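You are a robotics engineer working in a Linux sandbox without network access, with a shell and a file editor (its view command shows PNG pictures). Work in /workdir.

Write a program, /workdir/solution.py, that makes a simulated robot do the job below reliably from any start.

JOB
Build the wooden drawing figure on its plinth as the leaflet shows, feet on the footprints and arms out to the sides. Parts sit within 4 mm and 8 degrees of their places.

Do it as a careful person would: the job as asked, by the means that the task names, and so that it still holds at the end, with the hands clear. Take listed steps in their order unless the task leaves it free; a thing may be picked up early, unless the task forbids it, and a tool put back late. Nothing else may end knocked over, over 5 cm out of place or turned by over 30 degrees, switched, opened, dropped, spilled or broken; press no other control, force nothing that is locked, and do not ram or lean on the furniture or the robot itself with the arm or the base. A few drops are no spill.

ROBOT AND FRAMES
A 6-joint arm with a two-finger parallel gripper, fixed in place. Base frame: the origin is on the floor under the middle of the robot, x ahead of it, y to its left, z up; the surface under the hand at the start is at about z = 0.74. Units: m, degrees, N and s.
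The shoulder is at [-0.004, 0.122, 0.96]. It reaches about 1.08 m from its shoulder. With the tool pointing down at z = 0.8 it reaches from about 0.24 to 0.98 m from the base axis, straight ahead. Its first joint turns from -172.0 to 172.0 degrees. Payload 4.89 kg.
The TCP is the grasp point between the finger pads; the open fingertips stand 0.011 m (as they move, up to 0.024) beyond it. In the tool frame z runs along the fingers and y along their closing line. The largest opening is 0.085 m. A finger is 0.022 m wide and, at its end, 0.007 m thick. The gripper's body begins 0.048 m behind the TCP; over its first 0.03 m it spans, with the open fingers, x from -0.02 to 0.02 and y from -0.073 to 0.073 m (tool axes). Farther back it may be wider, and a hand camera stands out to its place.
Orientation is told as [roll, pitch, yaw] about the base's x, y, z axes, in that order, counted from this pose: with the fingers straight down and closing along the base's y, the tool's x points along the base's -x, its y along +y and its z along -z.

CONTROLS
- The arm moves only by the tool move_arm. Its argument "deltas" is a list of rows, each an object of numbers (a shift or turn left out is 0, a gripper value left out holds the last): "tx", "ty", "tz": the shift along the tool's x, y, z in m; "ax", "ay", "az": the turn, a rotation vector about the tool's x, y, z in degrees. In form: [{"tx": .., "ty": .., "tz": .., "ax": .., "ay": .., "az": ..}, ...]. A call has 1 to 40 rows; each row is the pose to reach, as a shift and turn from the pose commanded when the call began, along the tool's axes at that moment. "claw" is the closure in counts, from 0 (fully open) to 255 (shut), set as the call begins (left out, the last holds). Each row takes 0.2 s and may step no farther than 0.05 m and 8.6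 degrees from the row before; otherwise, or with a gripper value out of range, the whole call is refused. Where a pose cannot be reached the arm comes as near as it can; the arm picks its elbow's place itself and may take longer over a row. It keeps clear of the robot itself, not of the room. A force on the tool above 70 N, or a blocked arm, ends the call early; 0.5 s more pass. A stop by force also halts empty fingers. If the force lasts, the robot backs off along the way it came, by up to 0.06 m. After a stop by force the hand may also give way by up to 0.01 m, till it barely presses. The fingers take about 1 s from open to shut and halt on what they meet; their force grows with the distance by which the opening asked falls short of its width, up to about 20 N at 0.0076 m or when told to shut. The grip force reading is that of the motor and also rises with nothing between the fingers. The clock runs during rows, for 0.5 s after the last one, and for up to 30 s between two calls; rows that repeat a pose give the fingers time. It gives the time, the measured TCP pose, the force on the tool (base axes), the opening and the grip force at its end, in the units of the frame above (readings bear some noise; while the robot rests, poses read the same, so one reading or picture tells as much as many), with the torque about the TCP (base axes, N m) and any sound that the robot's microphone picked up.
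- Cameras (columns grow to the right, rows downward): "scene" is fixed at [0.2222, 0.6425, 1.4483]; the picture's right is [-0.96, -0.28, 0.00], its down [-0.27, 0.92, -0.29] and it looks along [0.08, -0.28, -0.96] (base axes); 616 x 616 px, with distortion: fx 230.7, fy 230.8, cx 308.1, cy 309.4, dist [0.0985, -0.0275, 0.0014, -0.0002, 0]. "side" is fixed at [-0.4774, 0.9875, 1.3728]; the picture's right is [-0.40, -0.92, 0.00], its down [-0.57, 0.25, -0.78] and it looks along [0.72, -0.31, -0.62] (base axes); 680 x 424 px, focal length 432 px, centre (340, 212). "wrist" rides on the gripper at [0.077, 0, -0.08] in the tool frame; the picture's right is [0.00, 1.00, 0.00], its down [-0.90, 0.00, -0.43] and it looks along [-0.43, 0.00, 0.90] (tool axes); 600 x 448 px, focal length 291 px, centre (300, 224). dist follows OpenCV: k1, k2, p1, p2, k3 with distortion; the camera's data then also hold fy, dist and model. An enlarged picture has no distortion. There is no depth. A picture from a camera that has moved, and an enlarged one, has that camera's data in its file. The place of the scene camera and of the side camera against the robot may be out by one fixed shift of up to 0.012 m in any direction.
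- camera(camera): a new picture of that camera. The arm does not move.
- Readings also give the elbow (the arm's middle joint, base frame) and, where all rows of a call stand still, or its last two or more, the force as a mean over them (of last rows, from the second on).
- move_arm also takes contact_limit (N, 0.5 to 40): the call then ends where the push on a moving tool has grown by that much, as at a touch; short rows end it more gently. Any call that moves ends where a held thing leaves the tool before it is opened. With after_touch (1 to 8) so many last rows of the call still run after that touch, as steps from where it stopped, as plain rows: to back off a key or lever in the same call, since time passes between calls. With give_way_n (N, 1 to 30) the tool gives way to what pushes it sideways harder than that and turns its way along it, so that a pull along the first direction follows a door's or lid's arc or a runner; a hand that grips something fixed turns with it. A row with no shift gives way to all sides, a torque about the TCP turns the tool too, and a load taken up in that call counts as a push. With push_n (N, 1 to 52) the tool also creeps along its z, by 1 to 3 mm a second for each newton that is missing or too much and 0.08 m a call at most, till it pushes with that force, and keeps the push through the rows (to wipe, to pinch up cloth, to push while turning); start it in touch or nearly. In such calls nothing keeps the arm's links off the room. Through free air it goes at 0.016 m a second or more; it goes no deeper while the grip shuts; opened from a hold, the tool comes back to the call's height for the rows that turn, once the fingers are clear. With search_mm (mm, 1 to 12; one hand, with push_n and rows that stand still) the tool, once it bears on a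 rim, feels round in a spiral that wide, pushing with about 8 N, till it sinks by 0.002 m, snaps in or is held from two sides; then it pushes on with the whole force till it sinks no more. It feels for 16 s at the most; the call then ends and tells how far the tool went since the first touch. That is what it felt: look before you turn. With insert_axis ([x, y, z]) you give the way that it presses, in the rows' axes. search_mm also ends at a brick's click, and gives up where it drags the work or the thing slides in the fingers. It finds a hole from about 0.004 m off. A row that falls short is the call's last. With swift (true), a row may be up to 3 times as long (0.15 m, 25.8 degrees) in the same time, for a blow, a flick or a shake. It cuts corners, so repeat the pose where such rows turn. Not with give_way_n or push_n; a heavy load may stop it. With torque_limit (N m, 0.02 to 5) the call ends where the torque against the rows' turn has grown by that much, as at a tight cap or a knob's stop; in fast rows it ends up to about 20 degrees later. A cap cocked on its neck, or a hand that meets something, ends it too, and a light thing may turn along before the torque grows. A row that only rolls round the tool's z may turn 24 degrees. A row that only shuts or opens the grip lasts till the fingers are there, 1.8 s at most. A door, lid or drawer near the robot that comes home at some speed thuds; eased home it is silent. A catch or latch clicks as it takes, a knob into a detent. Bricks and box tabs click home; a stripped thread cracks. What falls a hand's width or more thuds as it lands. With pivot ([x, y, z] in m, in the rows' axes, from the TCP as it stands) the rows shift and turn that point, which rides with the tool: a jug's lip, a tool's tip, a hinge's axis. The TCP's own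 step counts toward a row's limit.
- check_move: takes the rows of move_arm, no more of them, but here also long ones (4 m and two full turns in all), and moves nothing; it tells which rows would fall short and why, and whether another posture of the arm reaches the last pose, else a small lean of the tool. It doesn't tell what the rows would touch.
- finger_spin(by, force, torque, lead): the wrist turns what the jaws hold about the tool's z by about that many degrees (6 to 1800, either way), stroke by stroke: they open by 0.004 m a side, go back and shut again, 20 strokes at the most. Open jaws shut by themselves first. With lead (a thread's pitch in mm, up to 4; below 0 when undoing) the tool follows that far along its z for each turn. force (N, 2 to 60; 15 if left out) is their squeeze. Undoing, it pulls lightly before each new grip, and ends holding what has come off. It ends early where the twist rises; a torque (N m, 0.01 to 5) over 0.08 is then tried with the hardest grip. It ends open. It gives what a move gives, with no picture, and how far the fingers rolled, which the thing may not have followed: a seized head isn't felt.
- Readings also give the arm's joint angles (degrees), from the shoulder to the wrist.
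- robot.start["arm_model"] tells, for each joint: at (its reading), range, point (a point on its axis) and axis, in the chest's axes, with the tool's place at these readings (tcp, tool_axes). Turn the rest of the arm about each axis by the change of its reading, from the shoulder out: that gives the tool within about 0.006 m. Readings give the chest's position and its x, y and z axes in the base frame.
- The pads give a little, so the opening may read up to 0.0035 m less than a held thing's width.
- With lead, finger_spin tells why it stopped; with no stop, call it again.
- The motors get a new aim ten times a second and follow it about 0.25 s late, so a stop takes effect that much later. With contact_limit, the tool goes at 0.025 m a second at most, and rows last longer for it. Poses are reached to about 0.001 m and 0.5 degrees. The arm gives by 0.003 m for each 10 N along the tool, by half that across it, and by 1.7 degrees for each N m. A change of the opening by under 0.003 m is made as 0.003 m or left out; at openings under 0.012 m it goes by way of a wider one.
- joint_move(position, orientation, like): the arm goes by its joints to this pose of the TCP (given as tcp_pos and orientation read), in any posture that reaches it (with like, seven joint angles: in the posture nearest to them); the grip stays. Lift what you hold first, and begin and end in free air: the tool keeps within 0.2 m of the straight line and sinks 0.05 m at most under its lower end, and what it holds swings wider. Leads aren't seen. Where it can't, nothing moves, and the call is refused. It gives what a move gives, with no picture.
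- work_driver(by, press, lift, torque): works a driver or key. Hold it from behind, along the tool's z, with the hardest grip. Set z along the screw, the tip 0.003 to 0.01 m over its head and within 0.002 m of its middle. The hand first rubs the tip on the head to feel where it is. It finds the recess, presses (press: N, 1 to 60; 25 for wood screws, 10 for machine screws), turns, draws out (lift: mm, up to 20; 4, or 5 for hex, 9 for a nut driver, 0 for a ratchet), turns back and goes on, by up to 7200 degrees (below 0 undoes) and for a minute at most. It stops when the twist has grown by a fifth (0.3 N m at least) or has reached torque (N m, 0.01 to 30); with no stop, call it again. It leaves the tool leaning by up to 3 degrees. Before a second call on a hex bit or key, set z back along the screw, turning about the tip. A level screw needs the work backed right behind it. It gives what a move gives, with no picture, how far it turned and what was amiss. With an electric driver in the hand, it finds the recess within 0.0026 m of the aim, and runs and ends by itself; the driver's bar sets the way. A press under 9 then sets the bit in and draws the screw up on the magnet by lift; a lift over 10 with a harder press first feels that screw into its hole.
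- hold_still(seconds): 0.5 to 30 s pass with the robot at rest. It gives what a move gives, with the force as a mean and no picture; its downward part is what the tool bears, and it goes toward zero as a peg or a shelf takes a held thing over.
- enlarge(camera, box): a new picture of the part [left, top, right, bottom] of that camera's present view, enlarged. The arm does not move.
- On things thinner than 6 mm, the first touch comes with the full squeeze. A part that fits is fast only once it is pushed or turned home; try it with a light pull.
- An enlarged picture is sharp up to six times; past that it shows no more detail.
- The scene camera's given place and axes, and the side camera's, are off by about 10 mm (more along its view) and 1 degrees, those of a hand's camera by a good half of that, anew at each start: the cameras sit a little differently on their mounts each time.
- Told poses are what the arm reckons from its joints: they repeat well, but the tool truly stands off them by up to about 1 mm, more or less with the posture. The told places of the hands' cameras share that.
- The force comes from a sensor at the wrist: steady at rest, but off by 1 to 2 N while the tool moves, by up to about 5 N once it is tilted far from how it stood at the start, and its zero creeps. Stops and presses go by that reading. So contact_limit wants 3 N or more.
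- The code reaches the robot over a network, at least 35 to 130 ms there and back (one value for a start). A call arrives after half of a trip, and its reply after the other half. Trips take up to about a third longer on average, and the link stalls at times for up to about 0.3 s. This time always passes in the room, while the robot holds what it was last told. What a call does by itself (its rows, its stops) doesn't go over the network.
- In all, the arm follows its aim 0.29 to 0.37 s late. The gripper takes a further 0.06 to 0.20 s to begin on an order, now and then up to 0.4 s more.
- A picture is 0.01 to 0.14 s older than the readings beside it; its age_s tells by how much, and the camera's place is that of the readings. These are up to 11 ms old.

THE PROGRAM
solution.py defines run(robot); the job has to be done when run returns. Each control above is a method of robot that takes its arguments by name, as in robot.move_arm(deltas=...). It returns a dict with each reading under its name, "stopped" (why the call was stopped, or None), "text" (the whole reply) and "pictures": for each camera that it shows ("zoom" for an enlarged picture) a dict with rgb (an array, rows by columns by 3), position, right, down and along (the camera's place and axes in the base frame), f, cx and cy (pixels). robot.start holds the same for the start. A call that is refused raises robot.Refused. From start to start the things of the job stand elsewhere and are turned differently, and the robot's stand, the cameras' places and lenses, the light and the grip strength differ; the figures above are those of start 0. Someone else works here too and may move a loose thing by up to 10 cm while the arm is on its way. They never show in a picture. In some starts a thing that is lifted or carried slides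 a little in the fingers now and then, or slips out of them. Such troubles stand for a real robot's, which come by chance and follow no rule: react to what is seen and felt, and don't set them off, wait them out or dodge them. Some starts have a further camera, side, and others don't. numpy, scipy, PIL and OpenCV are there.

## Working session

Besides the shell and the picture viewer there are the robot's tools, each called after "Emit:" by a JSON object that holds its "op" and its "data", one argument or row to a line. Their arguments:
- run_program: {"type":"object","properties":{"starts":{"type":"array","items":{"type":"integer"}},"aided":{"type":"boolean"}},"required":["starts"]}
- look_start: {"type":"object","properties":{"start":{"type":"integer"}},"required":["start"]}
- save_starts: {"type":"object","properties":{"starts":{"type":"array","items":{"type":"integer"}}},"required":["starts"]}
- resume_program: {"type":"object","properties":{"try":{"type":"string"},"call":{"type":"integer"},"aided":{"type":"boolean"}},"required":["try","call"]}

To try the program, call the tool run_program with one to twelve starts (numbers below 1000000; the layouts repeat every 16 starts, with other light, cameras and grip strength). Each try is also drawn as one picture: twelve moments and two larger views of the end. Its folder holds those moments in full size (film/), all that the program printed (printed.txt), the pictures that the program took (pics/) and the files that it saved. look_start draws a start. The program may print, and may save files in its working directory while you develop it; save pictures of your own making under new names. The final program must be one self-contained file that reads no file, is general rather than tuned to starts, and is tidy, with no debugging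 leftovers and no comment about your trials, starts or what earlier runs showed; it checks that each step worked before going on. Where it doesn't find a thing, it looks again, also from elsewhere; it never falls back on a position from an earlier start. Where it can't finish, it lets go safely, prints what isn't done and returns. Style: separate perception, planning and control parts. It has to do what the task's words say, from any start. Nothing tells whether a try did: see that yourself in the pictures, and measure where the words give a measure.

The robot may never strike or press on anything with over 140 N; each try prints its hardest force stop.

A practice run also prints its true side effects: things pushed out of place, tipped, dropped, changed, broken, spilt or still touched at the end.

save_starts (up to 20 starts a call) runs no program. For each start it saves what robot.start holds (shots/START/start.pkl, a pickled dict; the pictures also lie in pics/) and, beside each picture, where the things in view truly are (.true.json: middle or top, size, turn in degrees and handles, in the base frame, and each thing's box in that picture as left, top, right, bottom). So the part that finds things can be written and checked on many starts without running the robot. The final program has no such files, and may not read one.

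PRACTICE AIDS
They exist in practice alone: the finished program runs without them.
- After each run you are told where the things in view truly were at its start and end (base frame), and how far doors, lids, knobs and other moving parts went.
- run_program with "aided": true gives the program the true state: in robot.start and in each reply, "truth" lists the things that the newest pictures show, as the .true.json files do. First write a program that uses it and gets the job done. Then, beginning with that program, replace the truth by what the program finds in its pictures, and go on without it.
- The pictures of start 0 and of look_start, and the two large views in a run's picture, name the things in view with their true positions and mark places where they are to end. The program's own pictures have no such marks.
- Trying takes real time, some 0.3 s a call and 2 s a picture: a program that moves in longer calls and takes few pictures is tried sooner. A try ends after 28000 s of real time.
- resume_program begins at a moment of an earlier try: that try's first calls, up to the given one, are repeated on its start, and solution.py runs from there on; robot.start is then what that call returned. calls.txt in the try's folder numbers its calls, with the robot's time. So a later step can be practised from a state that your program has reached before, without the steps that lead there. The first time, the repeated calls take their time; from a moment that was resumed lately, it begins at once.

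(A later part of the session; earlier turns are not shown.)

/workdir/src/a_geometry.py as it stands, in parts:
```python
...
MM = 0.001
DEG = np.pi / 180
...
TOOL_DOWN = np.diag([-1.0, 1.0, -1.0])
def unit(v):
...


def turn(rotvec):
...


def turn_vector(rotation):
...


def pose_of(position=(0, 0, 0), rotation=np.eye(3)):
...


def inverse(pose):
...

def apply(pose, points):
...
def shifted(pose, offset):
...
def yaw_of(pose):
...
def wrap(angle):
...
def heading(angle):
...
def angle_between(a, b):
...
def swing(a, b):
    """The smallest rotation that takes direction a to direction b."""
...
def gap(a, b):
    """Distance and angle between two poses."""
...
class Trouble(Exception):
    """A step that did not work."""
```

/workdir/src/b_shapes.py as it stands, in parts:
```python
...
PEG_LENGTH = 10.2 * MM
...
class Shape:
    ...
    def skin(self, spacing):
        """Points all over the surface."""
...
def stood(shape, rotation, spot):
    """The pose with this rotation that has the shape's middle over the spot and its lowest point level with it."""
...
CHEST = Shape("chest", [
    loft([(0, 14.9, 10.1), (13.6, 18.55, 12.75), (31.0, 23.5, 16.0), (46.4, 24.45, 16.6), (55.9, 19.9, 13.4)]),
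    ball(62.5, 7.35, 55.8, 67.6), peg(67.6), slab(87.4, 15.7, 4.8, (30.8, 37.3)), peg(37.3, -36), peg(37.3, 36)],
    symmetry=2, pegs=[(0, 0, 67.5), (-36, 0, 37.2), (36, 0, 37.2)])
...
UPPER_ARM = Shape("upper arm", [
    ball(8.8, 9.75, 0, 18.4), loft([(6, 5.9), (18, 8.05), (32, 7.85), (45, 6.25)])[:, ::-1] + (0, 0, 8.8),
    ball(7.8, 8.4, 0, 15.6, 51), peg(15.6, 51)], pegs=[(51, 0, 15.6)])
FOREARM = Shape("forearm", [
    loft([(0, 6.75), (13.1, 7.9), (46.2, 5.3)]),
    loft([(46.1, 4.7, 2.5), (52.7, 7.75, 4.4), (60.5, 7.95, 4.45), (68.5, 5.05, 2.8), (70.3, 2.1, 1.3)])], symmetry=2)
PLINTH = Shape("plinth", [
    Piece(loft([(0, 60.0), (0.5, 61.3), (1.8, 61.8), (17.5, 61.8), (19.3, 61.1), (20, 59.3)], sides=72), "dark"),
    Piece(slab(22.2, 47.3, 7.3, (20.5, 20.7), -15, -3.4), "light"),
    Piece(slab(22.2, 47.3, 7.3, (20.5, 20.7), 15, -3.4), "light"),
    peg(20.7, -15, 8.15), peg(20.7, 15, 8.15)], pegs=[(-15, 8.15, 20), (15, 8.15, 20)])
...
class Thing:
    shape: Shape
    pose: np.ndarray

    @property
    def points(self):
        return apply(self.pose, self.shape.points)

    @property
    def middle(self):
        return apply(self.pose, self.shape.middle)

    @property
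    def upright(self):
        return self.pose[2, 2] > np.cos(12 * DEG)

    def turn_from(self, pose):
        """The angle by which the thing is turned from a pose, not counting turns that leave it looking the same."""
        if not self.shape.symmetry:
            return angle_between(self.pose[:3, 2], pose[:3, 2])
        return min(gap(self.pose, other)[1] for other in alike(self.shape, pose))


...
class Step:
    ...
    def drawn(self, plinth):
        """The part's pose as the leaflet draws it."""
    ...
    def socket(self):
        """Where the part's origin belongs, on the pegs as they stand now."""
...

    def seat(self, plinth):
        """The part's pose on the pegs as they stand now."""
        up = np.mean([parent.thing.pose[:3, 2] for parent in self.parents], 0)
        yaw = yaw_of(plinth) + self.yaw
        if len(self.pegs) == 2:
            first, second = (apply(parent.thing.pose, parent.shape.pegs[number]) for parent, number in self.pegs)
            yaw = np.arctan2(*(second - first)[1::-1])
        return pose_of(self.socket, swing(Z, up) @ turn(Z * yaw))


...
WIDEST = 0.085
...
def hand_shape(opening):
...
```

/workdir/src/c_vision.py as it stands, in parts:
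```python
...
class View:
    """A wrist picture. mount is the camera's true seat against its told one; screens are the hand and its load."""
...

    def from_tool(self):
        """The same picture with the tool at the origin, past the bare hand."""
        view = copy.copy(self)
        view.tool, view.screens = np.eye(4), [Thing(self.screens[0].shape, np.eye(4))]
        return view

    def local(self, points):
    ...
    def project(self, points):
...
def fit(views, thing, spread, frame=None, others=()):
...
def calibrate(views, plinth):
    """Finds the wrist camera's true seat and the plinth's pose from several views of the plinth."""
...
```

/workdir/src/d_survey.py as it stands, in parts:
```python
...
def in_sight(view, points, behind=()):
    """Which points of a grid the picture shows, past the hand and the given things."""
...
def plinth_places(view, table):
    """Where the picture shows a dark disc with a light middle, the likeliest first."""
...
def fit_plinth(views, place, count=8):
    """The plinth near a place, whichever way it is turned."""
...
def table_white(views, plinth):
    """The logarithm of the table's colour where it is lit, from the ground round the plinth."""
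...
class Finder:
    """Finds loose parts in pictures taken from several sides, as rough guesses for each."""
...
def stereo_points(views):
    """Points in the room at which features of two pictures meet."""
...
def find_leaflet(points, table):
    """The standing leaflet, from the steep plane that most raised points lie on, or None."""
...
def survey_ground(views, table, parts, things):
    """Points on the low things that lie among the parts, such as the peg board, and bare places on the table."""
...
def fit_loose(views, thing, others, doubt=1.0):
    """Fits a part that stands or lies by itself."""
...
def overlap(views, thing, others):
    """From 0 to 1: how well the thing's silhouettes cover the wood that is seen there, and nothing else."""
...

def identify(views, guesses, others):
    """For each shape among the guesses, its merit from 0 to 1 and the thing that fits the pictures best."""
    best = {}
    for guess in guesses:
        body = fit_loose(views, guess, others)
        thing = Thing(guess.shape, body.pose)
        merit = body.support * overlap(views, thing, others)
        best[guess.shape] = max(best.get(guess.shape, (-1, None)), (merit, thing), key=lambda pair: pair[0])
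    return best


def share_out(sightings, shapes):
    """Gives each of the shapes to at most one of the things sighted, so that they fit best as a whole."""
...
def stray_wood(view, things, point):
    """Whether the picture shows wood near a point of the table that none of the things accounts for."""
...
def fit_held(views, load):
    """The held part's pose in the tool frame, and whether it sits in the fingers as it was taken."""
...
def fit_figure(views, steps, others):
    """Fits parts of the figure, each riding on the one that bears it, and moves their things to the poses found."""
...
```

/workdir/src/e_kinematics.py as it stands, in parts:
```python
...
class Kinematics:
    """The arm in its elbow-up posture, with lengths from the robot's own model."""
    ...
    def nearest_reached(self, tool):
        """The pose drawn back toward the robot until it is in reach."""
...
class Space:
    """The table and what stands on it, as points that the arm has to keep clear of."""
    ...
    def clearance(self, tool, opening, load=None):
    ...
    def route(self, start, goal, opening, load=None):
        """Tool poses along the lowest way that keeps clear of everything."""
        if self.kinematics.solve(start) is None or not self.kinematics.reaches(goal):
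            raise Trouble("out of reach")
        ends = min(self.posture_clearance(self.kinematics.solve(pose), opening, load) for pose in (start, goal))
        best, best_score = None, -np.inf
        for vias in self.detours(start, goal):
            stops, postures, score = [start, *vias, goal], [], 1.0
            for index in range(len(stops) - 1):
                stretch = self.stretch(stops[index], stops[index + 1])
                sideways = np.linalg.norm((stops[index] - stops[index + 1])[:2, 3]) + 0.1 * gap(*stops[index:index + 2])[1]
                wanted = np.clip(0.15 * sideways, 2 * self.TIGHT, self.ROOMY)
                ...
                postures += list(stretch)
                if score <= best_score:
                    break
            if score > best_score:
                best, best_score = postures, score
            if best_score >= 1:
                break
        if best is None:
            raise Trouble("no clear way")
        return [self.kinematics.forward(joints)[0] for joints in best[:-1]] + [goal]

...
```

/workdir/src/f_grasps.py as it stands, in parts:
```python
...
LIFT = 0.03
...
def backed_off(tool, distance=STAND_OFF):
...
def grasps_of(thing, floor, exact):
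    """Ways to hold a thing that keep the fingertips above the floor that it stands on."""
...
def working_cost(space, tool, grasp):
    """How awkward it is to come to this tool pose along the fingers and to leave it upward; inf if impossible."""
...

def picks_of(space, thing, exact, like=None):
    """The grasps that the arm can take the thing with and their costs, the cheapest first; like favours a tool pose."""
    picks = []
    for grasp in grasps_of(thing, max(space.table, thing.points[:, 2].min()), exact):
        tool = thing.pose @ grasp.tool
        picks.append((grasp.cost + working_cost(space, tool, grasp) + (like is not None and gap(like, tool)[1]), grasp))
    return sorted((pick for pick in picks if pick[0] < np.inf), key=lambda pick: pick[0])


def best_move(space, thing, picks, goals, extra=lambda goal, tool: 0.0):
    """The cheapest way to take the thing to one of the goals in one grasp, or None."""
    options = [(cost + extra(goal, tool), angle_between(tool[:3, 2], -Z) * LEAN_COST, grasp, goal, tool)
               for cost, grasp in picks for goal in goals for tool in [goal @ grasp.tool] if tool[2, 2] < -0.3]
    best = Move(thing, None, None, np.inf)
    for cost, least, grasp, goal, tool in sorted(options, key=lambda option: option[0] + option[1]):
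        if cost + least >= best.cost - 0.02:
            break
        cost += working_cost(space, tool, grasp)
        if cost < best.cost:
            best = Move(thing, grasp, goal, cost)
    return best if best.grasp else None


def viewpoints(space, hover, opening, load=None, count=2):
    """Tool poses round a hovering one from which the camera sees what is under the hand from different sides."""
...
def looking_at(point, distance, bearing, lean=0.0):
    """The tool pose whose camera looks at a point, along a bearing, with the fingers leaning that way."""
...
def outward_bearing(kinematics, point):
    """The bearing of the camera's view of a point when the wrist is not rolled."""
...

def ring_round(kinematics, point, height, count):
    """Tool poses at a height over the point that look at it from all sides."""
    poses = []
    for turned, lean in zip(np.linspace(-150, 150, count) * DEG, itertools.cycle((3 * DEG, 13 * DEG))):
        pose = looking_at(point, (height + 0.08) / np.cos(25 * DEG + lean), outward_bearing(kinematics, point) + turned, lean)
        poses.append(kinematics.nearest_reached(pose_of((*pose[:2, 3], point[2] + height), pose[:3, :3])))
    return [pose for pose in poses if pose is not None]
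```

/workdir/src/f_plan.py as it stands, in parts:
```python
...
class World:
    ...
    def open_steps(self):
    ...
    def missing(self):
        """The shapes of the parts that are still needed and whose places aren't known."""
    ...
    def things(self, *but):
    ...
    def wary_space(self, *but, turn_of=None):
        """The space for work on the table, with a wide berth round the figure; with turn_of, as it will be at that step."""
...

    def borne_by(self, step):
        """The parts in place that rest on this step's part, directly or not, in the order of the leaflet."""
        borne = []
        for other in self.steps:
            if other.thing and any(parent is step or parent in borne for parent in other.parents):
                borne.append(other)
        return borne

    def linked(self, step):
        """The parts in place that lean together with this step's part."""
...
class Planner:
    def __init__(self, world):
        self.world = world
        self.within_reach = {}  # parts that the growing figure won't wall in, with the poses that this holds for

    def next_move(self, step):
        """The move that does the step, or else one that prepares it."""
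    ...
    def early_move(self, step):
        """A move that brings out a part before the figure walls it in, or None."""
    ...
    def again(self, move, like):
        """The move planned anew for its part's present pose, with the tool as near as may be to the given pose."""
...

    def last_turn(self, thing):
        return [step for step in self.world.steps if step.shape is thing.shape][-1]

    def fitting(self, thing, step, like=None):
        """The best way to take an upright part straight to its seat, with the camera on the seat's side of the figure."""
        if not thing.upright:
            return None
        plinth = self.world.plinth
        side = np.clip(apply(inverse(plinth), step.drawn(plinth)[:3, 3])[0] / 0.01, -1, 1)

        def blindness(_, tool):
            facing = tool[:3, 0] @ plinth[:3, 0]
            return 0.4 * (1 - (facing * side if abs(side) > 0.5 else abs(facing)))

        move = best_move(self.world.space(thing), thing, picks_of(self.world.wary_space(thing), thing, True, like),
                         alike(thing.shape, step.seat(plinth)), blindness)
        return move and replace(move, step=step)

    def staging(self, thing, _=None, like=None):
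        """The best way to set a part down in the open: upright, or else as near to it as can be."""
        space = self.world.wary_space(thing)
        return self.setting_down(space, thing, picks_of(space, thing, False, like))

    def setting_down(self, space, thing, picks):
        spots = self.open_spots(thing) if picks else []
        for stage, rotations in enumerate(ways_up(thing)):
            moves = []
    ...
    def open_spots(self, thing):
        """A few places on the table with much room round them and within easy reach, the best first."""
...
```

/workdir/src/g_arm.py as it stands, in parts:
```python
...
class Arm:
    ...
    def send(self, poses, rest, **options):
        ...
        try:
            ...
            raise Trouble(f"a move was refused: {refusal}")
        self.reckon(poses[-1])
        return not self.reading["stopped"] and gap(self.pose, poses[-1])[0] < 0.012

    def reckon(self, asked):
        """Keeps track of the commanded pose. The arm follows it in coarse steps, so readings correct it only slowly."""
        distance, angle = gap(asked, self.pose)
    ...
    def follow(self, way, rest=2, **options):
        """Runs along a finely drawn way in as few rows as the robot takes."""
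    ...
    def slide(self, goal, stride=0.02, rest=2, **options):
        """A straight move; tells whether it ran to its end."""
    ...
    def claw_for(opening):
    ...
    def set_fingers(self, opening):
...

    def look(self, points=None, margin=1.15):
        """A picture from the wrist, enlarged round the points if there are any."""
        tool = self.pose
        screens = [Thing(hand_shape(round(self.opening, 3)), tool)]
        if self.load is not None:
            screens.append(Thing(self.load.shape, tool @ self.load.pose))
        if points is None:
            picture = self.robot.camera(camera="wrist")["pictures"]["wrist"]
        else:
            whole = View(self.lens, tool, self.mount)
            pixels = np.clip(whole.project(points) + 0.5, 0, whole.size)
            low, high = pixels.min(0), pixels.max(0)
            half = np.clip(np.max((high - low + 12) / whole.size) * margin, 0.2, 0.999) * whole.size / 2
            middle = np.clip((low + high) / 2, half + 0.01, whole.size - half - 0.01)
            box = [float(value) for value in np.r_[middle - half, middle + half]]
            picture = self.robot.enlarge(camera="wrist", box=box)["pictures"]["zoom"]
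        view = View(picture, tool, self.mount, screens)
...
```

```bash
cd /workdir && python3 - <<'E'
p='src/f_grasps.py'; s=open(p).read()
a=s.index('def picks_of'); b=s.index('def best_move')
s=s[:a]+'''def picks_of(space, thing, exact, bias=lambda tool: 0.0):
    """The grasps that the arm can take the thing with, and their costs, the cheapest first."""
    picks = [(grasp.cost + bias(thing.pose @ grasp.tool) + working_cost(space, thing.pose @ grasp.tool, grasp), grasp)
             for grasp in grasps_of(thing, max(space.table, thing.points[:, 2].min()), exact)]
    return sorted((pick for pick in picks if pick[0] < np.inf), key=lambda pick: pick[0])


'''+s[b:]
s=s.replace("in sorted(options, key=lambda option: option[0] + option[1]):","in sorted(options, key=lambda option: option[0] + option[1])[:1000]:")
open(p,'w').write(s)
p='src/f_plan.py'; s=open(p).read()
s=s.replace('''with the poses that this holds for
''','''with the poses that this holds for
        self.failed = []  # tool poses at which a grasp went wrong
''')
s=s.replace('''    def last_turn(self''','''    def picks(self, thing, exact, like=None):
        def bias(tool):
            failures = sum(distance < 0.015 and angle < 20 * DEG for distance, angle in map(gap, self.failed, itertools.repeat(tool)))
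            return 1.5 * failures + (0 if like is None else gap(like, tool)[1])

        on_figure = thing.middle[2] > self.world.table + 0.09
        return picks_of(self.world.space(thing) if on_figure else self.world.wary_space(thing), thing, exact, bias)

    def last_turn(self''')
s=s.replace("picks_of(self.world.wary_space(thing), thing, True, like),","self.picks(thing, True, like),")
s=s.replace('''        space = self.world.wary_space(thing)
        return self.setting_down(space, thing, picks_of(space, thing, False, like))

    def setting_down(self, space, thing, picks):
        spots = self.open_spots(thing) if picks else []
''','''        return self.setting_down(thing, self.picks(thing, False, like))

    def setting_down(self, thing, picks):
        space, spots = self.world.wary_space(thing), self.open_spots(thing) if picks else []
''')
s=s.replace('''    def borne_by(self''','''    def take_out(self, step):
        """Counts the step, and all that rests on it, as not done."""
        for other in [step, *self.borne_by(step)]:
            other.thing = None

    def borne_by(self''')
open(p,'w').write(s)

p='src/g_arm.py'; s=open(p).read()
s=s.replace('''        self.reckon(poses[-1])
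        return''','''        self.reckon(poses[-1])
        if self.load and (self.opening < self.grasp.width - 0.005 or "left the tool" in (self.reading["stopped"] or "")):
            name, self.load = self.load.shape.name, None
            raise Trouble(f"the {name} slipped out of the fingers")
        return''')
s=s.replace('''    def look(self, points=None, margin=1.15):''','''    def grip(self, thing, grasp):
        """Shuts the fingers on a thing; tells whether they stopped at its width."""
        load = Thing(thing.shape, inverse(self.pose) @ thing.pose)
        self.set_fingers(0)
        if abs(self.opening - grasp.width + 0.0005) < 0.003:
            self.load, self.grasp = load, grasp
        return self.load is not None

    def release(self):
        self.load = None
        self.set_fingers(self.grasp.opening)

    def look(self, points=None, margin=1.15):''')
s=s.replace('''    @property
    def force(self):''','''    @property
    def held(self):
        return self.load and Thing(self.load.shape, self.pose @ self.load.pose)

    @property
    def force(self):''')
a=s.index("        tool = self.pose\n        screens")
s=s[:a]+'''        tool = self.pose
        whole = View(self.lens, tool, self.mount)
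        pixels = np.array([(0, 0), whole.size]) if points is None else np.clip(whole.project(points) + 0.5, 0, whole.size)
        low, high = pixels.min(0), pixels.max(0)
        half = np.clip(np.max((high - low + 12) / whole.size) * margin, 0.17, 0.999) * whole.size / 2
        middle = np.clip((low + high) / 2, half + 0.01, whole.size - half - 0.01)
        box = [float(value) for value in np.r_[middle - half, middle + half]]
        screens = [Thing(hand_shape(round(self.opening, 3)), tool)] + [self.held] * bool(self.load)
        view = View(self.robot.enlarge(camera="wrist", box=box)["pictures"]["zoom"], tool, self.mount, screens)
        view.white = self.white
        return view


'''
open(p,'w').write(s)
p='src/c_vision.py'; s=open(p).read()
s=s.replace('''    def from_tool(self):''','''    def adopt(self, mount, white):
        self.mount, self.white, self.blurred = mount, white, {}

    def from_tool(self):''')
open(p,'w').write(s)
E
cat > src/h_scout.py <<'E'
# ======================================================================================
# Control, part 2: going to look, and keeping what is known of the table up to date
# ======================================================================================

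class Scout:
    HIGH = 0.41  # above the table; clear of the leaflet and of the finished figure

    def __init__(self, arm, world):
        self.arm, self.world = arm, world

    def travel(self, goal, opening=None):
        """Goes to a tool pose round all that is known, and sets empty fingers to the opening on the way."""
        arm = self.arm
        way = self.world.space().route(arm.aim, goal, max(opening or 0, arm.opening), arm.load)
        arm.follow(way, **({} if opening is None else {"claw": arm.claw_for(opening)}))

    def tour(self, poses, opening=None):
        """Visits those of the poses that can be reached safely; yields the number of each on arrival."""
        for number, pose in enumerate(poses):
            if self.world.space().clearance(pose, max(opening or 0, self.arm.opening), self.arm.load) > Space.TIGHT:
                try:
                    self.travel(pose, opening)
                except NoWay:
                    continue
                yield number

    def views_from(self, poses, points, opening=None):
        views = [self.arm.look(points) for _ in self.tour(poses, opening)]
        if not views:
            raise Trouble("there is no place to look from")
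        return views

    def rise(self):
        """Takes the hand up above everything, and opens it there."""
        aim, kinematics = self.arm.aim, self.world.kinematics
        level = turn(Z * yaw_of(aim @ pose_of(rotation=TOOL_DOWN))) @ TOOL_DOWN
        top = kinematics.nearest_reached(pose_of((*aim[:2, 3], self.world.table + self.HIGH), level))
        home = looking_at(kinematics.base * (1, 1, 0) + 0.6 * unit((aim[:3, 3] - kinematics.base) * (1, 1, 0))
                          + Z * self.world.table, 0.55, outward_bearing(kinematics, aim[:3, 3]))
        if next(self.tour([home] if top is None else [top, home]), None) is None:
            raise Trouble("there is no clear way up")
        self.arm.set_fingers(WIDEST)

    def find_plinth(self):
        """Looks all round, from here and then from farther to each side, until the plinth shows."""
        kinematics, table = self.world.kinematics, self.world.table
        here = self.arm.aim[:3, 3] - kinematics.base
        places = [kinematics.base + turn(Z * pan * DEG) @ here for pan in (0, 35, -35, 70, -70)]
        poses = [pose_of(place, turn(Z * (outward_bearing(kinematics, place) + turned * DEG)) @ TOOL_DOWN)
                 for place in places for turned in (0, 80, 155, -80)]
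        for _ in self.tour(poses):
            for place in plinth_places(self.arm.look(), table):
                body = fit_plinth([self.arm.look(PLINTH.points * 1.3 + place)], place)
                if body.support > 0.58:
                    return Thing(PLINTH, body.pose)
        raise Trouble("the plinth is nowhere to be seen")

    def first_look(self):
        """Finds the plinth, calibrates the camera on it, and maps the table."""
        arm, world = self.arm, self.world
        self.rise()
        plinth = self.find_plinth()
        centre, rim_points = (*plinth.pose[:2, 3], world.table), apply(plinth.pose, PLINTH.points * 1.2)
        pairs = [(arm.look(), arm.look(rim_points))
                 for _ in self.tour(ring_round(world.kinematics, np.array(centre), 0.36, 8))]
        views, close = (list(some) for some in zip(*pairs))
        arm.white = table_white(views, plinth.pose)
        for last in (False, True):
            for view in close:
                view.adopt(arm.mount, arm.white)
            arm.mount, body = calibrate(close, plinth)
            plinth, world.table = Thing(PLINTH, body.pose), body.pose[2, 3]
            for view in views:
                view.adopt(arm.mount, arm.white)
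            world.leaflet = [leaflet for leaflet in [find_leaflet(stereo_points(views), world.table)] if leaflet]
            world.fixed = np.concatenate([np.zeros((0, 3))] + [apply(leaflet.pose, leaflet.shape.skin(8 * MM))
                                                               for leaflet in world.leaflet])
            if not last:
                close += self.views_from(calibration_poses(world.kinematics, plinth.middle), rim_points)
        if body.support < 0.5:
            arm.mount = np.eye(4)
            raise Trouble("the camera could not be calibrated")
        world.steps[0].thing = plinth
        self.find_parts(views, plinth.pose[:3, 3])
        low, world.spots = survey_ground(views, world.table, world.things(), world.things() + world.leaflet)
        world.fixed = np.r_[world.fixed, low]

    def find_parts(self, views, centre):
        """Finds missing parts in wide views, and goes back to those views' places to tell them apart close up."""
        world = self.world
        for _ in range(3):
            known = world.things() + world.leaflet
            shapes = list(dict.fromkeys(world.missing))
            guesses = list(Finder(views, world.table, known, shapes).run(centre, 0.6)) if shapes else []
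            rough = [some[0] for some in guesses]
            chosen = [telling_views(views, thing, known + rough) for thing in rough]
            visits, close = [view for view in views[::-1] if any(view in some for some in chosen)], [[] for _ in rough]
            for number in self.tour([view.tool for view in visits]):
                for thing, wanted, taken in zip(rough, chosen, close):
                    if visits[number] in wanted:
                        taken.append(self.arm.look(thing.middle + 0.045 * np.r_[np.eye(3), -np.eye(3)]))
            found = share_out([identify(taken, some, known + [thing for thing in rough if thing is not some[0]])
                               for taken, some in zip(close, guesses) if len(taken) > 1], world.missing)
            world.loose += found
            if not found:
                return

    def search(self, centre):
        """Looks round a point, forgets loose parts that aren't where they were, and finds missing ones."""
        world = self.world
        centre = np.array((*centre[:2], world.table))
        views = [self.arm.look() for _ in self.tour(ring_round(world.kinematics, centre, self.HIGH, 7), WIDEST)]
        world.loose = [thing for thing in world.loose if still_there(views, thing, world.things(thing))]
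        self.find_parts(views, centre)

    def review(self, lost_at):
        """Checks the whole table anew, and searches farther afield while a part is missing."""
        world = self.world
        self.rise()
        self.check_plinth()
        self.check_figure()
        plinth = world.plinth[:3, 3]
        self.search(plinth)
        afield = [plinth + 0.4 * heading(yaw_of(world.plinth) + angle * DEG) for angle in (-90, -30, -150, 20, 160)]
        for centre in [lost_at] + sorted(afield, key=lambda point: np.linalg.norm(point - lost_at)):
            if world.missing:
                self.search(centre)

    def front_views(self, points):
        """Close views of a piece of the figure from in front."""
        middle, ahead = (points.min(0) + points.max(0)) / 2, yaw_of(self.world.plinth) + np.pi / 2
        poses = (looking_at(middle, 0.27, ahead + turned * DEG, 12 * DEG) for turned in (-50, 0, 50))
        return self.views_from([pose for pose in map(self.world.kinematics.nearest_reached, poses) if pose is not None],
                               points)

    def check_plinth(self):
        """Makes sure of the plinth's place; if it has been moved, the figure has gone with it."""
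        world, plinth = self.world, self.world.steps[0].thing
        outward = outward_bearing(world.kinematics, plinth.middle)
        views = self.views_from([looking_at(plinth.middle, 0.5, outward + turned * DEG, 12 * DEG) for turned in (-40, 40)],
                                apply(plinth.pose, PLINTH.points * 1.3))
        body = fit(views, plinth, [4 * MM, 4 * MM, 0.3 * MM, 0, 0, 0.03], others=world.things())
        if body.support < 0.45:
            self.rise()
            body = fit_plinth(self.front_views(self.find_plinth().points), self.find_plinth().pose[:3, 3])
        if body.support > 0.45 and gap(body.pose, plinth.pose)[0] > 2 * MM:
            motion = body.pose @ inverse(plinth.pose)
            for thing in world.figure:
                thing.pose = motion @ thing.pose

    def check_figure(self):
        """Looks at the figure's topmost parts, and counts those that aren't there as not done."""
        world = self.world
        while tops := [step for step in world.steps[1:] if step.thing and not world.borne_by(step)]:
            steps = [step for step in world.steps if any(step in world.linked(top) for top in tops)]
            views = self.front_views(np.concatenate([step.thing.points for step in steps]))
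            for step, body in fit_figure(views, steps, world.things()).items():
                if step.thing and body.support < 0.5 and not self.find_turned(views, step):
                    world.take_out(step)
            if all(step.thing for step in steps):
                return

    def find_turned(self, views, step):
        """Tells whether a part sits on its peg turned some other way, and notes how."""
        world, moved = self.world, [step, *self.world.borne_by(step)]
        others = world.things(*(other.thing for other in moved))
        turns = [step.thing.pose @ pose_of(rotation=turn(Z * angle * DEG))
                 for angle in range(0, 360 if step.shape.symmetry else 1, 12)]
        body = max((fit(views, Thing(step.shape, pose), [1.5 * MM, 1.5 * MM, MM, 0.08, 0.08, 0.08], others=others)
                    for pose in turns), key=lambda body: body.support)
        if body.support < 0.62 or np.linalg.norm(body.pose[:3, 3] - step.socket) > 0.006:
            return False
        motion = body.pose @ inverse(step.thing.pose)
        for other in moved:
            other.thing.pose = motion @ other.thing.pose
        return True

    def locate(self, views, thing):
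        """Refines a loose part's pose; it has to be there in the newest view, too."""
        others = self.world.things(thing)
        body = fit_loose(views, thing, others)
        newest = fit_loose(views[-1:], Thing(thing.shape, body.pose), others, 0.1)
        if body.support < 0.65 or newest.support < 0.55:
            self.world.loose.remove(thing)
            raise Trouble(f"the {thing.shape.name} is not where it was")
        thing.pose = body.pose


E
cat > src/i_builder.py <<'E'
# ======================================================================================
# Control, part 3: the job
# ======================================================================================

class Builder:
    HOVER = 0.035
    MOST_TROUBLES = 14
    MOST_MOVES = 50

    def __init__(self, robot):
        self.arm, self.world = Arm(robot), World(Kinematics(robot.start))
        self.scout, self.planner = Scout(self.arm, self.world), Planner(self.world)
        self.doubt_at = None  # where something went wrong, until the table has been checked
        self.reviewed = True  # whether the table has been checked since the last move
        self.regrasps, self.corrections, self.moves = Counter(), 0, 0

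    def build(self):
        """Works until the figure stands or too much has gone wrong; tells whether it stands."""
        for _ in range(self.MOST_TROUBLES):
            try:
                while self.moves < self.MOST_MOVES:
                    if not self.advance():
                        return True
            except Trouble as trouble:
                print(f"Trouble: {trouble}.")
                self.doubt_at = self.arm.pose[:3, 3] if self.doubt_at is None else self.doubt_at
        return False

    def advance(self):
        """Does the next thing that is due; tells whether there was one."""
        world = self.world
        if self.arm.load:
            self.set_aside()
        elif not world.steps[0].thing:
            self.scout.first_look()
            self.doubt_at = world.plinth[:3, 3] if world.missing else None
        elif self.doubt_at is not None:
            self.scout.review(self.doubt_at)
            self.doubt_at, self.reviewed = None, True
        elif world.open_steps:
            step = world.open_steps[0]
            self.carry_out(self.planner.early_move(step) or self.planner.next_move(step))
        else:
            return self.correct()
        return True

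    def carry_out(self, move):
        self.moves += 1
        move = self.take(move)
        self.reviewed = False
        (self.fit_on if move.step else self.set_down)(move)

    def take(self, move):
        """Looks at a part closely, grasps it and lifts it; gives the move as it stands after that look."""
        arm, world, scout, thing = self.arm, self.world, self.scout, move.thing
        hover = backed_off(thing.pose @ move.grasp.tool)
        views = scout.views_from(viewpoints(world.space(), hover, move.grasp.opening), thing.points, move.grasp.opening)
        scout.locate(views, thing)
        move = self.planner.again(move, hover)
        self.planner.failed.append(thing.pose @ move.grasp.tool)
        scout.travel(backed_off(thing.pose @ move.grasp.tool), move.grasp.opening)
        if not self.reviewed and stray_wood(arm.look(), world.things() + world.leaflet, thing.middle):
            raise Trouble(f"something has come to lie beside the {thing.shape.name}")
        scout.locate(views + [arm.look(thing.points)], thing)
        tool = thing.pose @ move.grasp.tool
        if not (arm.slide(tool, stride=0.01, contact_limit=6) and arm.grip(thing, move.grasp)):
            arm.set_fingers(move.grasp.opening)
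            arm.slide(backed_off(tool))
            world.loose.remove(thing)
            raise Trouble(f"the fingers did not get the {thing.shape.name}")
        world.loose.remove(thing)
        self.planner.failed.pop()
        arm.slide(shifted(tool, Z * LIFT), stride=0.006)
        return move

    def set_down(self, move):
        """Stands the held part on the table, feeling for the top."""
        arm = self.arm
        self.scout.travel(shifted(move.goal @ inverse(arm.load.pose), Z * LIFT))
        body, _ = fit_held([arm.look(arm.held.points)], arm.load)
        arm.load.pose = body.pose if body.support > 0.6 else arm.load.pose
        tool = move.goal @ inverse(arm.load.pose)
        if arm.slide(shifted(tool, Z * 0.005), stride=0.006, contact_limit=4):
            arm.slide(shifted(tool, Z * -0.003), stride=0.0007, contact_limit=3.5)
        thing = arm.held
        settled = swing(thing.pose[:3, 2], Z) if thing.pose[2, 2] > 0.85 else np.eye(3)
        self.world.loose.append(Thing(thing.shape, stood(thing.shape, settled @ thing.pose[:3, :3],
                                                         np.array((*thing.middle[:2], self.world.table)))))
        arm.release()
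        arm.slide(backed_off(arm.aim), stride=0.008)

    def set_aside(self):
        """Puts the held part down in the open, to be taken afresh."""
        arm = self.arm
        grasp = replace(arm.grasp, tool=inverse(arm.load.pose))
        move = self.planner.setting_down(arm.held, [(0.0, grasp)])
        if move is None:
            raise Trouble(f"there is no place to put the {arm.load.shape.name} down")
        self.set_down(move)

    def fit_on(self, move):
        """Lowers the held part onto its pegs, lets go, and checks that it sits there."""
        arm, world, step = self.arm, self.world, move.step
        spin = (inverse(step.seat(world.plinth)) @ move.goal)[:3, :3]

        def tool_at(height):
            return step.seat(world.plinth) @ pose_of(Z * height, spin) @ inverse(arm.load.pose)

        for _ in range(2):
            if not self.aim(step, tool_at(self.HOVER)):
                return
            self.scout.travel(tool_at(0.03))
            if arm.slide(tool_at(PEG_LENGTH + 0.002), stride=0.006, contact_limit=5):
                arm.slide(tool_at(0), stride=0.002, contact_limit=9)
            if gap(arm.pose, tool_at(0))[0] < 0.003:
                break
            arm.slide(tool_at(self.HOVER), stride=0.005)
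        else:
            raise Trouble(f"the {step.name} did not go onto its peg")
        step.thing = Thing(step.shape, step.seat(world.plinth) @ pose_of(rotation=spin))
        arm.release()
        arm.slide(backed_off(arm.aim), stride=0.01)
        views = self.scout.views_from(viewpoints(world.space(), arm.aim, arm.opening), self.focus(step))
        body = fit_figure(views, world.linked(step), world.things())[step]
        if body.support < 0.58 or np.linalg.norm(body.pose[:3, 3] - step.socket) > 0.0035:
            raise Trouble(f"the {step.name} may not sit on its peg")

    def focus(self, step):
        """The points that a close picture of a part in place should take in."""
        steps = self.world.linked(step) if step.shape in (UPPER_ARM, FOREARM) else [step]
        return np.concatenate([other.thing.points for other in steps])

    def aim(self, step, hover):
        """Measures the held part and its pegs in the same pictures; tells whether the grasp is still good."""
        arm, world = self.arm, self.world
        bearers = np.concatenate([parent.thing.points for parent in step.parents])
        bearers = bearers[bearers[:, 2] > step.socket[2] - 0.045]
        views = [arm.look(np.r_[bearers, arm.held.points])
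                 for _ in self.scout.tour(viewpoints(world.space(), hover, arm.opening, arm.load))]
        if not views:
            raise Trouble(f"the place of the {step.name} can't be reached")
        body, firm = fit_held(views, arm.load)
        arm.load.pose = body.pose if body.support > 0.6 else arm.load.pose
        if not firm and self.regrasps[step] < 3:
            print(f"The {step.name} has slid in the fingers.")
            self.regrasps[step] += 1
            return False
        steps = [other for other in world.steps if any(other in world.linked(parent) for parent in step.parents)]
        bodies = fit_figure(views, steps, world.things())
        if any(bodies[parent].support < 0.5 for parent in step.parents):
            raise Trouble(f"the peg for the {step.name} is not where it was")
        return True

    def correct(self):
        """Checks the finished figure, and takes off a part that is turned too far; tells whether work is left."""
        world = self.world
        self.scout.check_figure()
        if world.open_steps:
            raise Trouble(f"the {world.open_steps[0].name} is not in its place")
        turned = [step for step in world.steps[1:] if step.yaw_error(world.plinth) > step.yaw_limit]
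        if not turned or self.corrections > 2:
            return False
        self.corrections += 1
        print(f"The {turned[0].name} is turned and is set again.")
        for step in world.borne_by(turned[0])[::-1]:
            move = self.planner.staging(step.thing)
            if move is None:
                return False
            world.loose.append(step.thing)
            step.thing = None
            self.carry_out(move)
        world.loose.append(turned[0].thing)
        turned[0].thing = None
        return True

    def finish(self):
        """Leaves the hand empty and clear of everything, as far as that can be done safely."""
        for action in ([self.set_aside] if self.arm.load else []) + [self.scout.withdraw]:
            try:
                action()
            except Trouble as trouble:
                print(f"Trouble: {trouble}.")


def run(robot):
    builder = Builder(robot)
    done = builder.build()
    builder.finish()
    if done:
        print("The figure is built.")
    else:
        print("Not done:", ", ".join(step.name for step in builder.world.open_steps) or "the last check")
E
python3 - <<'E'
p='/workdir/src/a_geometry.py'; s=open(p).read()
s=s.replace('''    """A step that did not work."""
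''','''    """A step that did not work."""


class NoWay(Trouble):
    """A move that could not be planned, so that nothing has moved."""
''')
open(p,'w').write(s)
p='/workdir/src/e_kinematics.py'; s=open(p).read()
s=s.replace('raise Trouble("out of reach")','raise NoWay("a pose is out of reach")').replace('raise Trouble("no clear way")','raise NoWay("there is no clear way")')
open(p,'w').write(s)
p='/workdir/src/b_shapes.py'; s=open(p).read()
s=s.replace('''    def seat(self, plinth):''','''    def yaw_error(self, plinth):
        count = self.shape.symmetry
        return count and abs(wrap((yaw_of(self.thing.pose) - yaw_of(plinth) - self.yaw) * count)) / count

    @property
    def yaw_limit(self):
        return (4 if self.shape in (CHEST, UPPER_ARM) else 8) * DEG

    def seat(self, plinth):''',1)
open(p,'w').write(s)
p='/workdir/src/f_grasps.py'; s=open(p).read()
s=s.replace('''def ring_round(''','''def calibration_poses(kinematics, point):
    """Near views of a low point with the wrist rolled and leaning in different ways, the fingers above all parts."""
    outward = outward_bearing(kinematics, point)
    return [looking_at(point, distance, outward + turned * DEG, lean * DEG)
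            for distance, turned, lean in ((0.24, 130, 0), (0.24, 40, 0), (0.35, 0, 25), (0.24, -40, 0), (0.24, -130, 0))]


def ring_round(''')
open(p,'w').write(s)
p='/workdir/src/d_survey.py'; s=open(p).read()
s=s.replace('''def identify(''','''def showing(view, thing, others):
    """The share of the thing's surface that lies in the picture and that nothing else covers."""
    points = apply(thing.pose, thing.shape.skin(8 * MM))
    front = [other for other in others if other is not thing and (
        other.shape.name == "leaflet" or view.local(other.middle)[2] < view.local(thing.middle)[2])]
    return in_sight(view, points[None], front).mean()


def telling_views(views, thing, others):
    """Three views that show a thing well, from sides as different as may be."""
    sights = [(showing(view, thing, others), unit(thing.middle - view.pose[:3, 3]), view) for view in views]
    sights, chosen, ways = [sight for sight in sights if sight[0] > 0.4], [], [-Z]
    while sights and len(chosen) < 3:
        best = max(sights, key=lambda sight: sight[0] ** 2 * min(0.7, *(angle_between(sight[1], way) for way in ways)))
        sights = [sight for sight in sights if sight is not best]
        chosen.append(best[2])
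        ways.append(best[1])
    return chosen


def still_there(views, thing, others):
    """Whether wide views agree with a loose part's pose, or don't show its place."""
    views = [view for view in views if showing(view, thing, others) > 0.7]
    return len(views) < 2 or overlap(views, thing, others) > 0.5


def identify(''')
open(p,'w').write(s)
p='/workdir/src/h_scout.py'; s=open(p).read()
a=s.index('    def rise(self):'); b=s.index('    def find_plinth')
s=s[:a]+'''    def rise(self, radius=None):
        """Takes the hand up above everything, if asked also to a radius from the robot, and opens it there."""
        aim, kinematics = self.arm.aim, self.world.kinematics
        out = (aim[:3, 3] - kinematics.base) * (1, 1, 0)
        place = kinematics.base * (1, 1, 0) + unit(out) * (radius or np.linalg.norm(out)) + Z * (self.world.table + self.HIGH)
        bearings = (yaw_of(aim @ pose_of(rotation=TOOL_DOWN)), outward_bearing(kinematics, place))
        poses = (kinematics.nearest_reached(pose_of(place, turn(Z * bearing) @ TOOL_DOWN)) for bearing in bearings)
        if next(self.tour([pose for pose in poses if pose is not None]), None) is None:
            raise Trouble("there is no clear way up")
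        if not self.arm.load:
            self.arm.set_fingers(WIDEST)

    def withdraw(self):
        self.rise(0.45)

'''+s[b:]
s=s.replace('''            body = fit_plinth(self.front_views(self.find_plinth().points), self.find_plinth().pose[:3, 3])
''','''            found = self.find_plinth()
            body = fit_plinth(self.views_from(ring_round(world.kinematics, found.pose[:3, 3], self.HIGH, 3), found.points),
                              found.pose[:3, 3])
''')
open(p,'w').write(s)
E
cat > dev.py <<'E'


# ---------------- development hooks (not part of the final program) ----------------
import pickle, time as _time
np.set_printoptions(precision=2, suppress=True, linewidth=200)
LOG, NOTES, CTX = [], [], {}
def note(*a):
    NOTES.append(f"[{CTX['b'].arm.reading['time']:.0f}|{len(LOG)}] " + ' '.join(str(x) for x in a))
def ps(P): return f'{P[:3,3]*1000} rv {turn_vector(P[:3,:3])/DEG}'
def _wrap(owner, name, after=None, before=None):
    old = owner[name] if isinstance(owner, dict) else getattr(owner, name)
    def new(*a, **k):
        if before: before(*a, **k)
        r = old(*a, **k)
        if after: after(r, *a, **k)
        return r
    if isinstance(owner, dict): owner[name] = new
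    else: setattr(owner, name, new)
G = globals()
def _look(v, arm, *a, **k):
    import sys
    f = sys._getframe(2); names = []
    while f and len(names) < 3:
        if not f.f_code.co_name.startswith('<') and f.f_code.co_name != 'new': names.append(f.f_code.co_name)
        f = f.f_back
    v.index = len(LOG); w = CTX['b'].world
    LOG.append(('/'.join(names), dict(jpg=cv2.imencode('.jpg', v.rgb, [1, 97, cv2.IMWRITE_JPEG_SAMPLING_FACTOR, cv2.IMWRITE_JPEG_SAMPLING_FACTOR_444])[1], f=v.focal, cx=v.centre[0]+.5, cy=v.centre[1]+.5), v.tool, v.mount, v.white, arm.opening,
                arm.load and (arm.load.shape.name, arm.load.pose), [(t.shape.name, t.pose) for t in w.things()]))
_wrap(Arm, 'look', _look)
idx = lambda views: [v.index for v in views]
_wrap(G, 'calibrate', lambda r, *a: note('calib', ps(r[0]), 'plinth', ps(r[1].pose), round(r[1].support, 2)))
_wrap(G, 'identify', lambda r, v, g, o: note('ident', idx(v), g[0].middle[:2], ' '.join(f'{s.name}{"" if t.upright else "~"}:{m:.2f}' for s, (m, t) in sorted(r.items(), key=lambda x: -x[1][0])[:3])))
_wrap(G, 'share_out', lambda r, *a: note('found', [t.shape.name + ('' if t.upright else '~') for t in r]))
_wrap(G, 'still_there', lambda r, v, t, o: r or note('gone', t.shape.name, t.middle))
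_wrap(G, 'stray_wood', lambda r, v, *a: r and note('stray', v.index))
def _held(r, views, load):
    vs = [v.from_tool() for v in views]; spin = .05*(load.shape.symmetry > 0); pads = pose_of(Z*.015)
    for n, sp in (('tight', [.0003, .0007, .0004, .025, .007, spin]), ('loose', [.003, .001, .004, .03, .1, spin])):
        b = fit(vs, load, sp, pads); d = b.pose[:3, 3] - load.pose[:3, 3]; ray = unit(load.pose[:3, 3] - vs[0].pose[:3, 3])
        note('  held', idx(views), n, b.state[:3]*1000, b.state[3:]/DEG, 'perp %.2f' % (1000*(d @ np.cross(Y, ray))), round(b.support, 2), round(b.length*1000), r[1])
_wrap(G, 'fit_held', _held)
def _fig(r, views, steps, others):
    P = CTX['b'].world.plinth
    for st, b in r.items():
        note('  fig', idx(views), st.name, 'state', b.state[:3]*1000, 'off', ps(inverse(st.drawn(P)) @ st.thing.pose), round(b.support, 2), round(b.length*1000))
_wrap(G, 'fit_figure', _fig)
def _loc(self, views, thing):
    b = fit_loose(views, thing, self.world.things(thing)); n = fit_loose(views[-1:], Thing(thing.shape, b.pose), self.world.things(thing), .1)
    note('  locate', idx(views), thing.shape.name, b.state[:3]*1000, b.state[3:]/DEG, round(b.support, 2), round(n.support, 2))
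_wrap(Scout, 'locate', before=_loc)
_wrap(Builder, 'carry_out', before=lambda s, m: note('=====', m.step.name if m.step else 'stage ' + m.thing.shape.name, m.thing.middle, 'cost %.2f' % m.cost, 'lean %d -> %d' % tuple(angle_between((p @ m.grasp.tool)[:3, 2], -Z)/DEG for p in (m.thing.pose, m.goal)), 'w', m.grasp.width, 'to', m.goal[:3, 3]))
_wrap(Arm, 'grip', lambda r, a, t, g: note('  grip', r, a.opening, round(g.width, 4), 'F', a.force))
_wrap(Arm, 'release', before=lambda a: note('  release F', a.force))
def _send(a, *x, **k):
    pass
_old_send = Arm.send
def _send(a, *x, **k):
    try: return _old_send(a, *x, **k)
    finally:
        heard = [l for l in a.reading['text'].split('\n') if 'heard' in l]
        if a.reading['stopped'] or heard: note('  STOP', a.reading['stopped'], heard, a.pose[:3, 3]*1000, a.force)
Arm.send = _send
_wrap(Scout, 'review', before=lambda s, p: note('REVIEW', p))
_wrap(Scout, 'search', before=lambda s, p: note('search', p))
_print = print
def print(*a): note('PRINT', *a); _print(f"{CTX['b'].arm.reading['time']:.0f}s", *a)
_wrap(Builder, '__init__', lambda r, b, robot: CTX.update(b=b))
_run = run
def run(robot):
    try: _run(robot)
    finally:
        open('notes.txt', 'w').write('\n'.join(NOTES)); w = CTX['b'].world
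        pickle.dump((LOG, {k: v for k, v in robot.start.items() if k in ('arm_model', 'chest position', 'chest axes')}, dict(fixed=w.fixed, spots=w.spots, table=w.table)), open('log.pkl', 'wb'))
E
./build.sh dev.py; python3 -m pyflakes solution.py 2>&1 | head
```

```text
python3.13: No module named pyflakes
```

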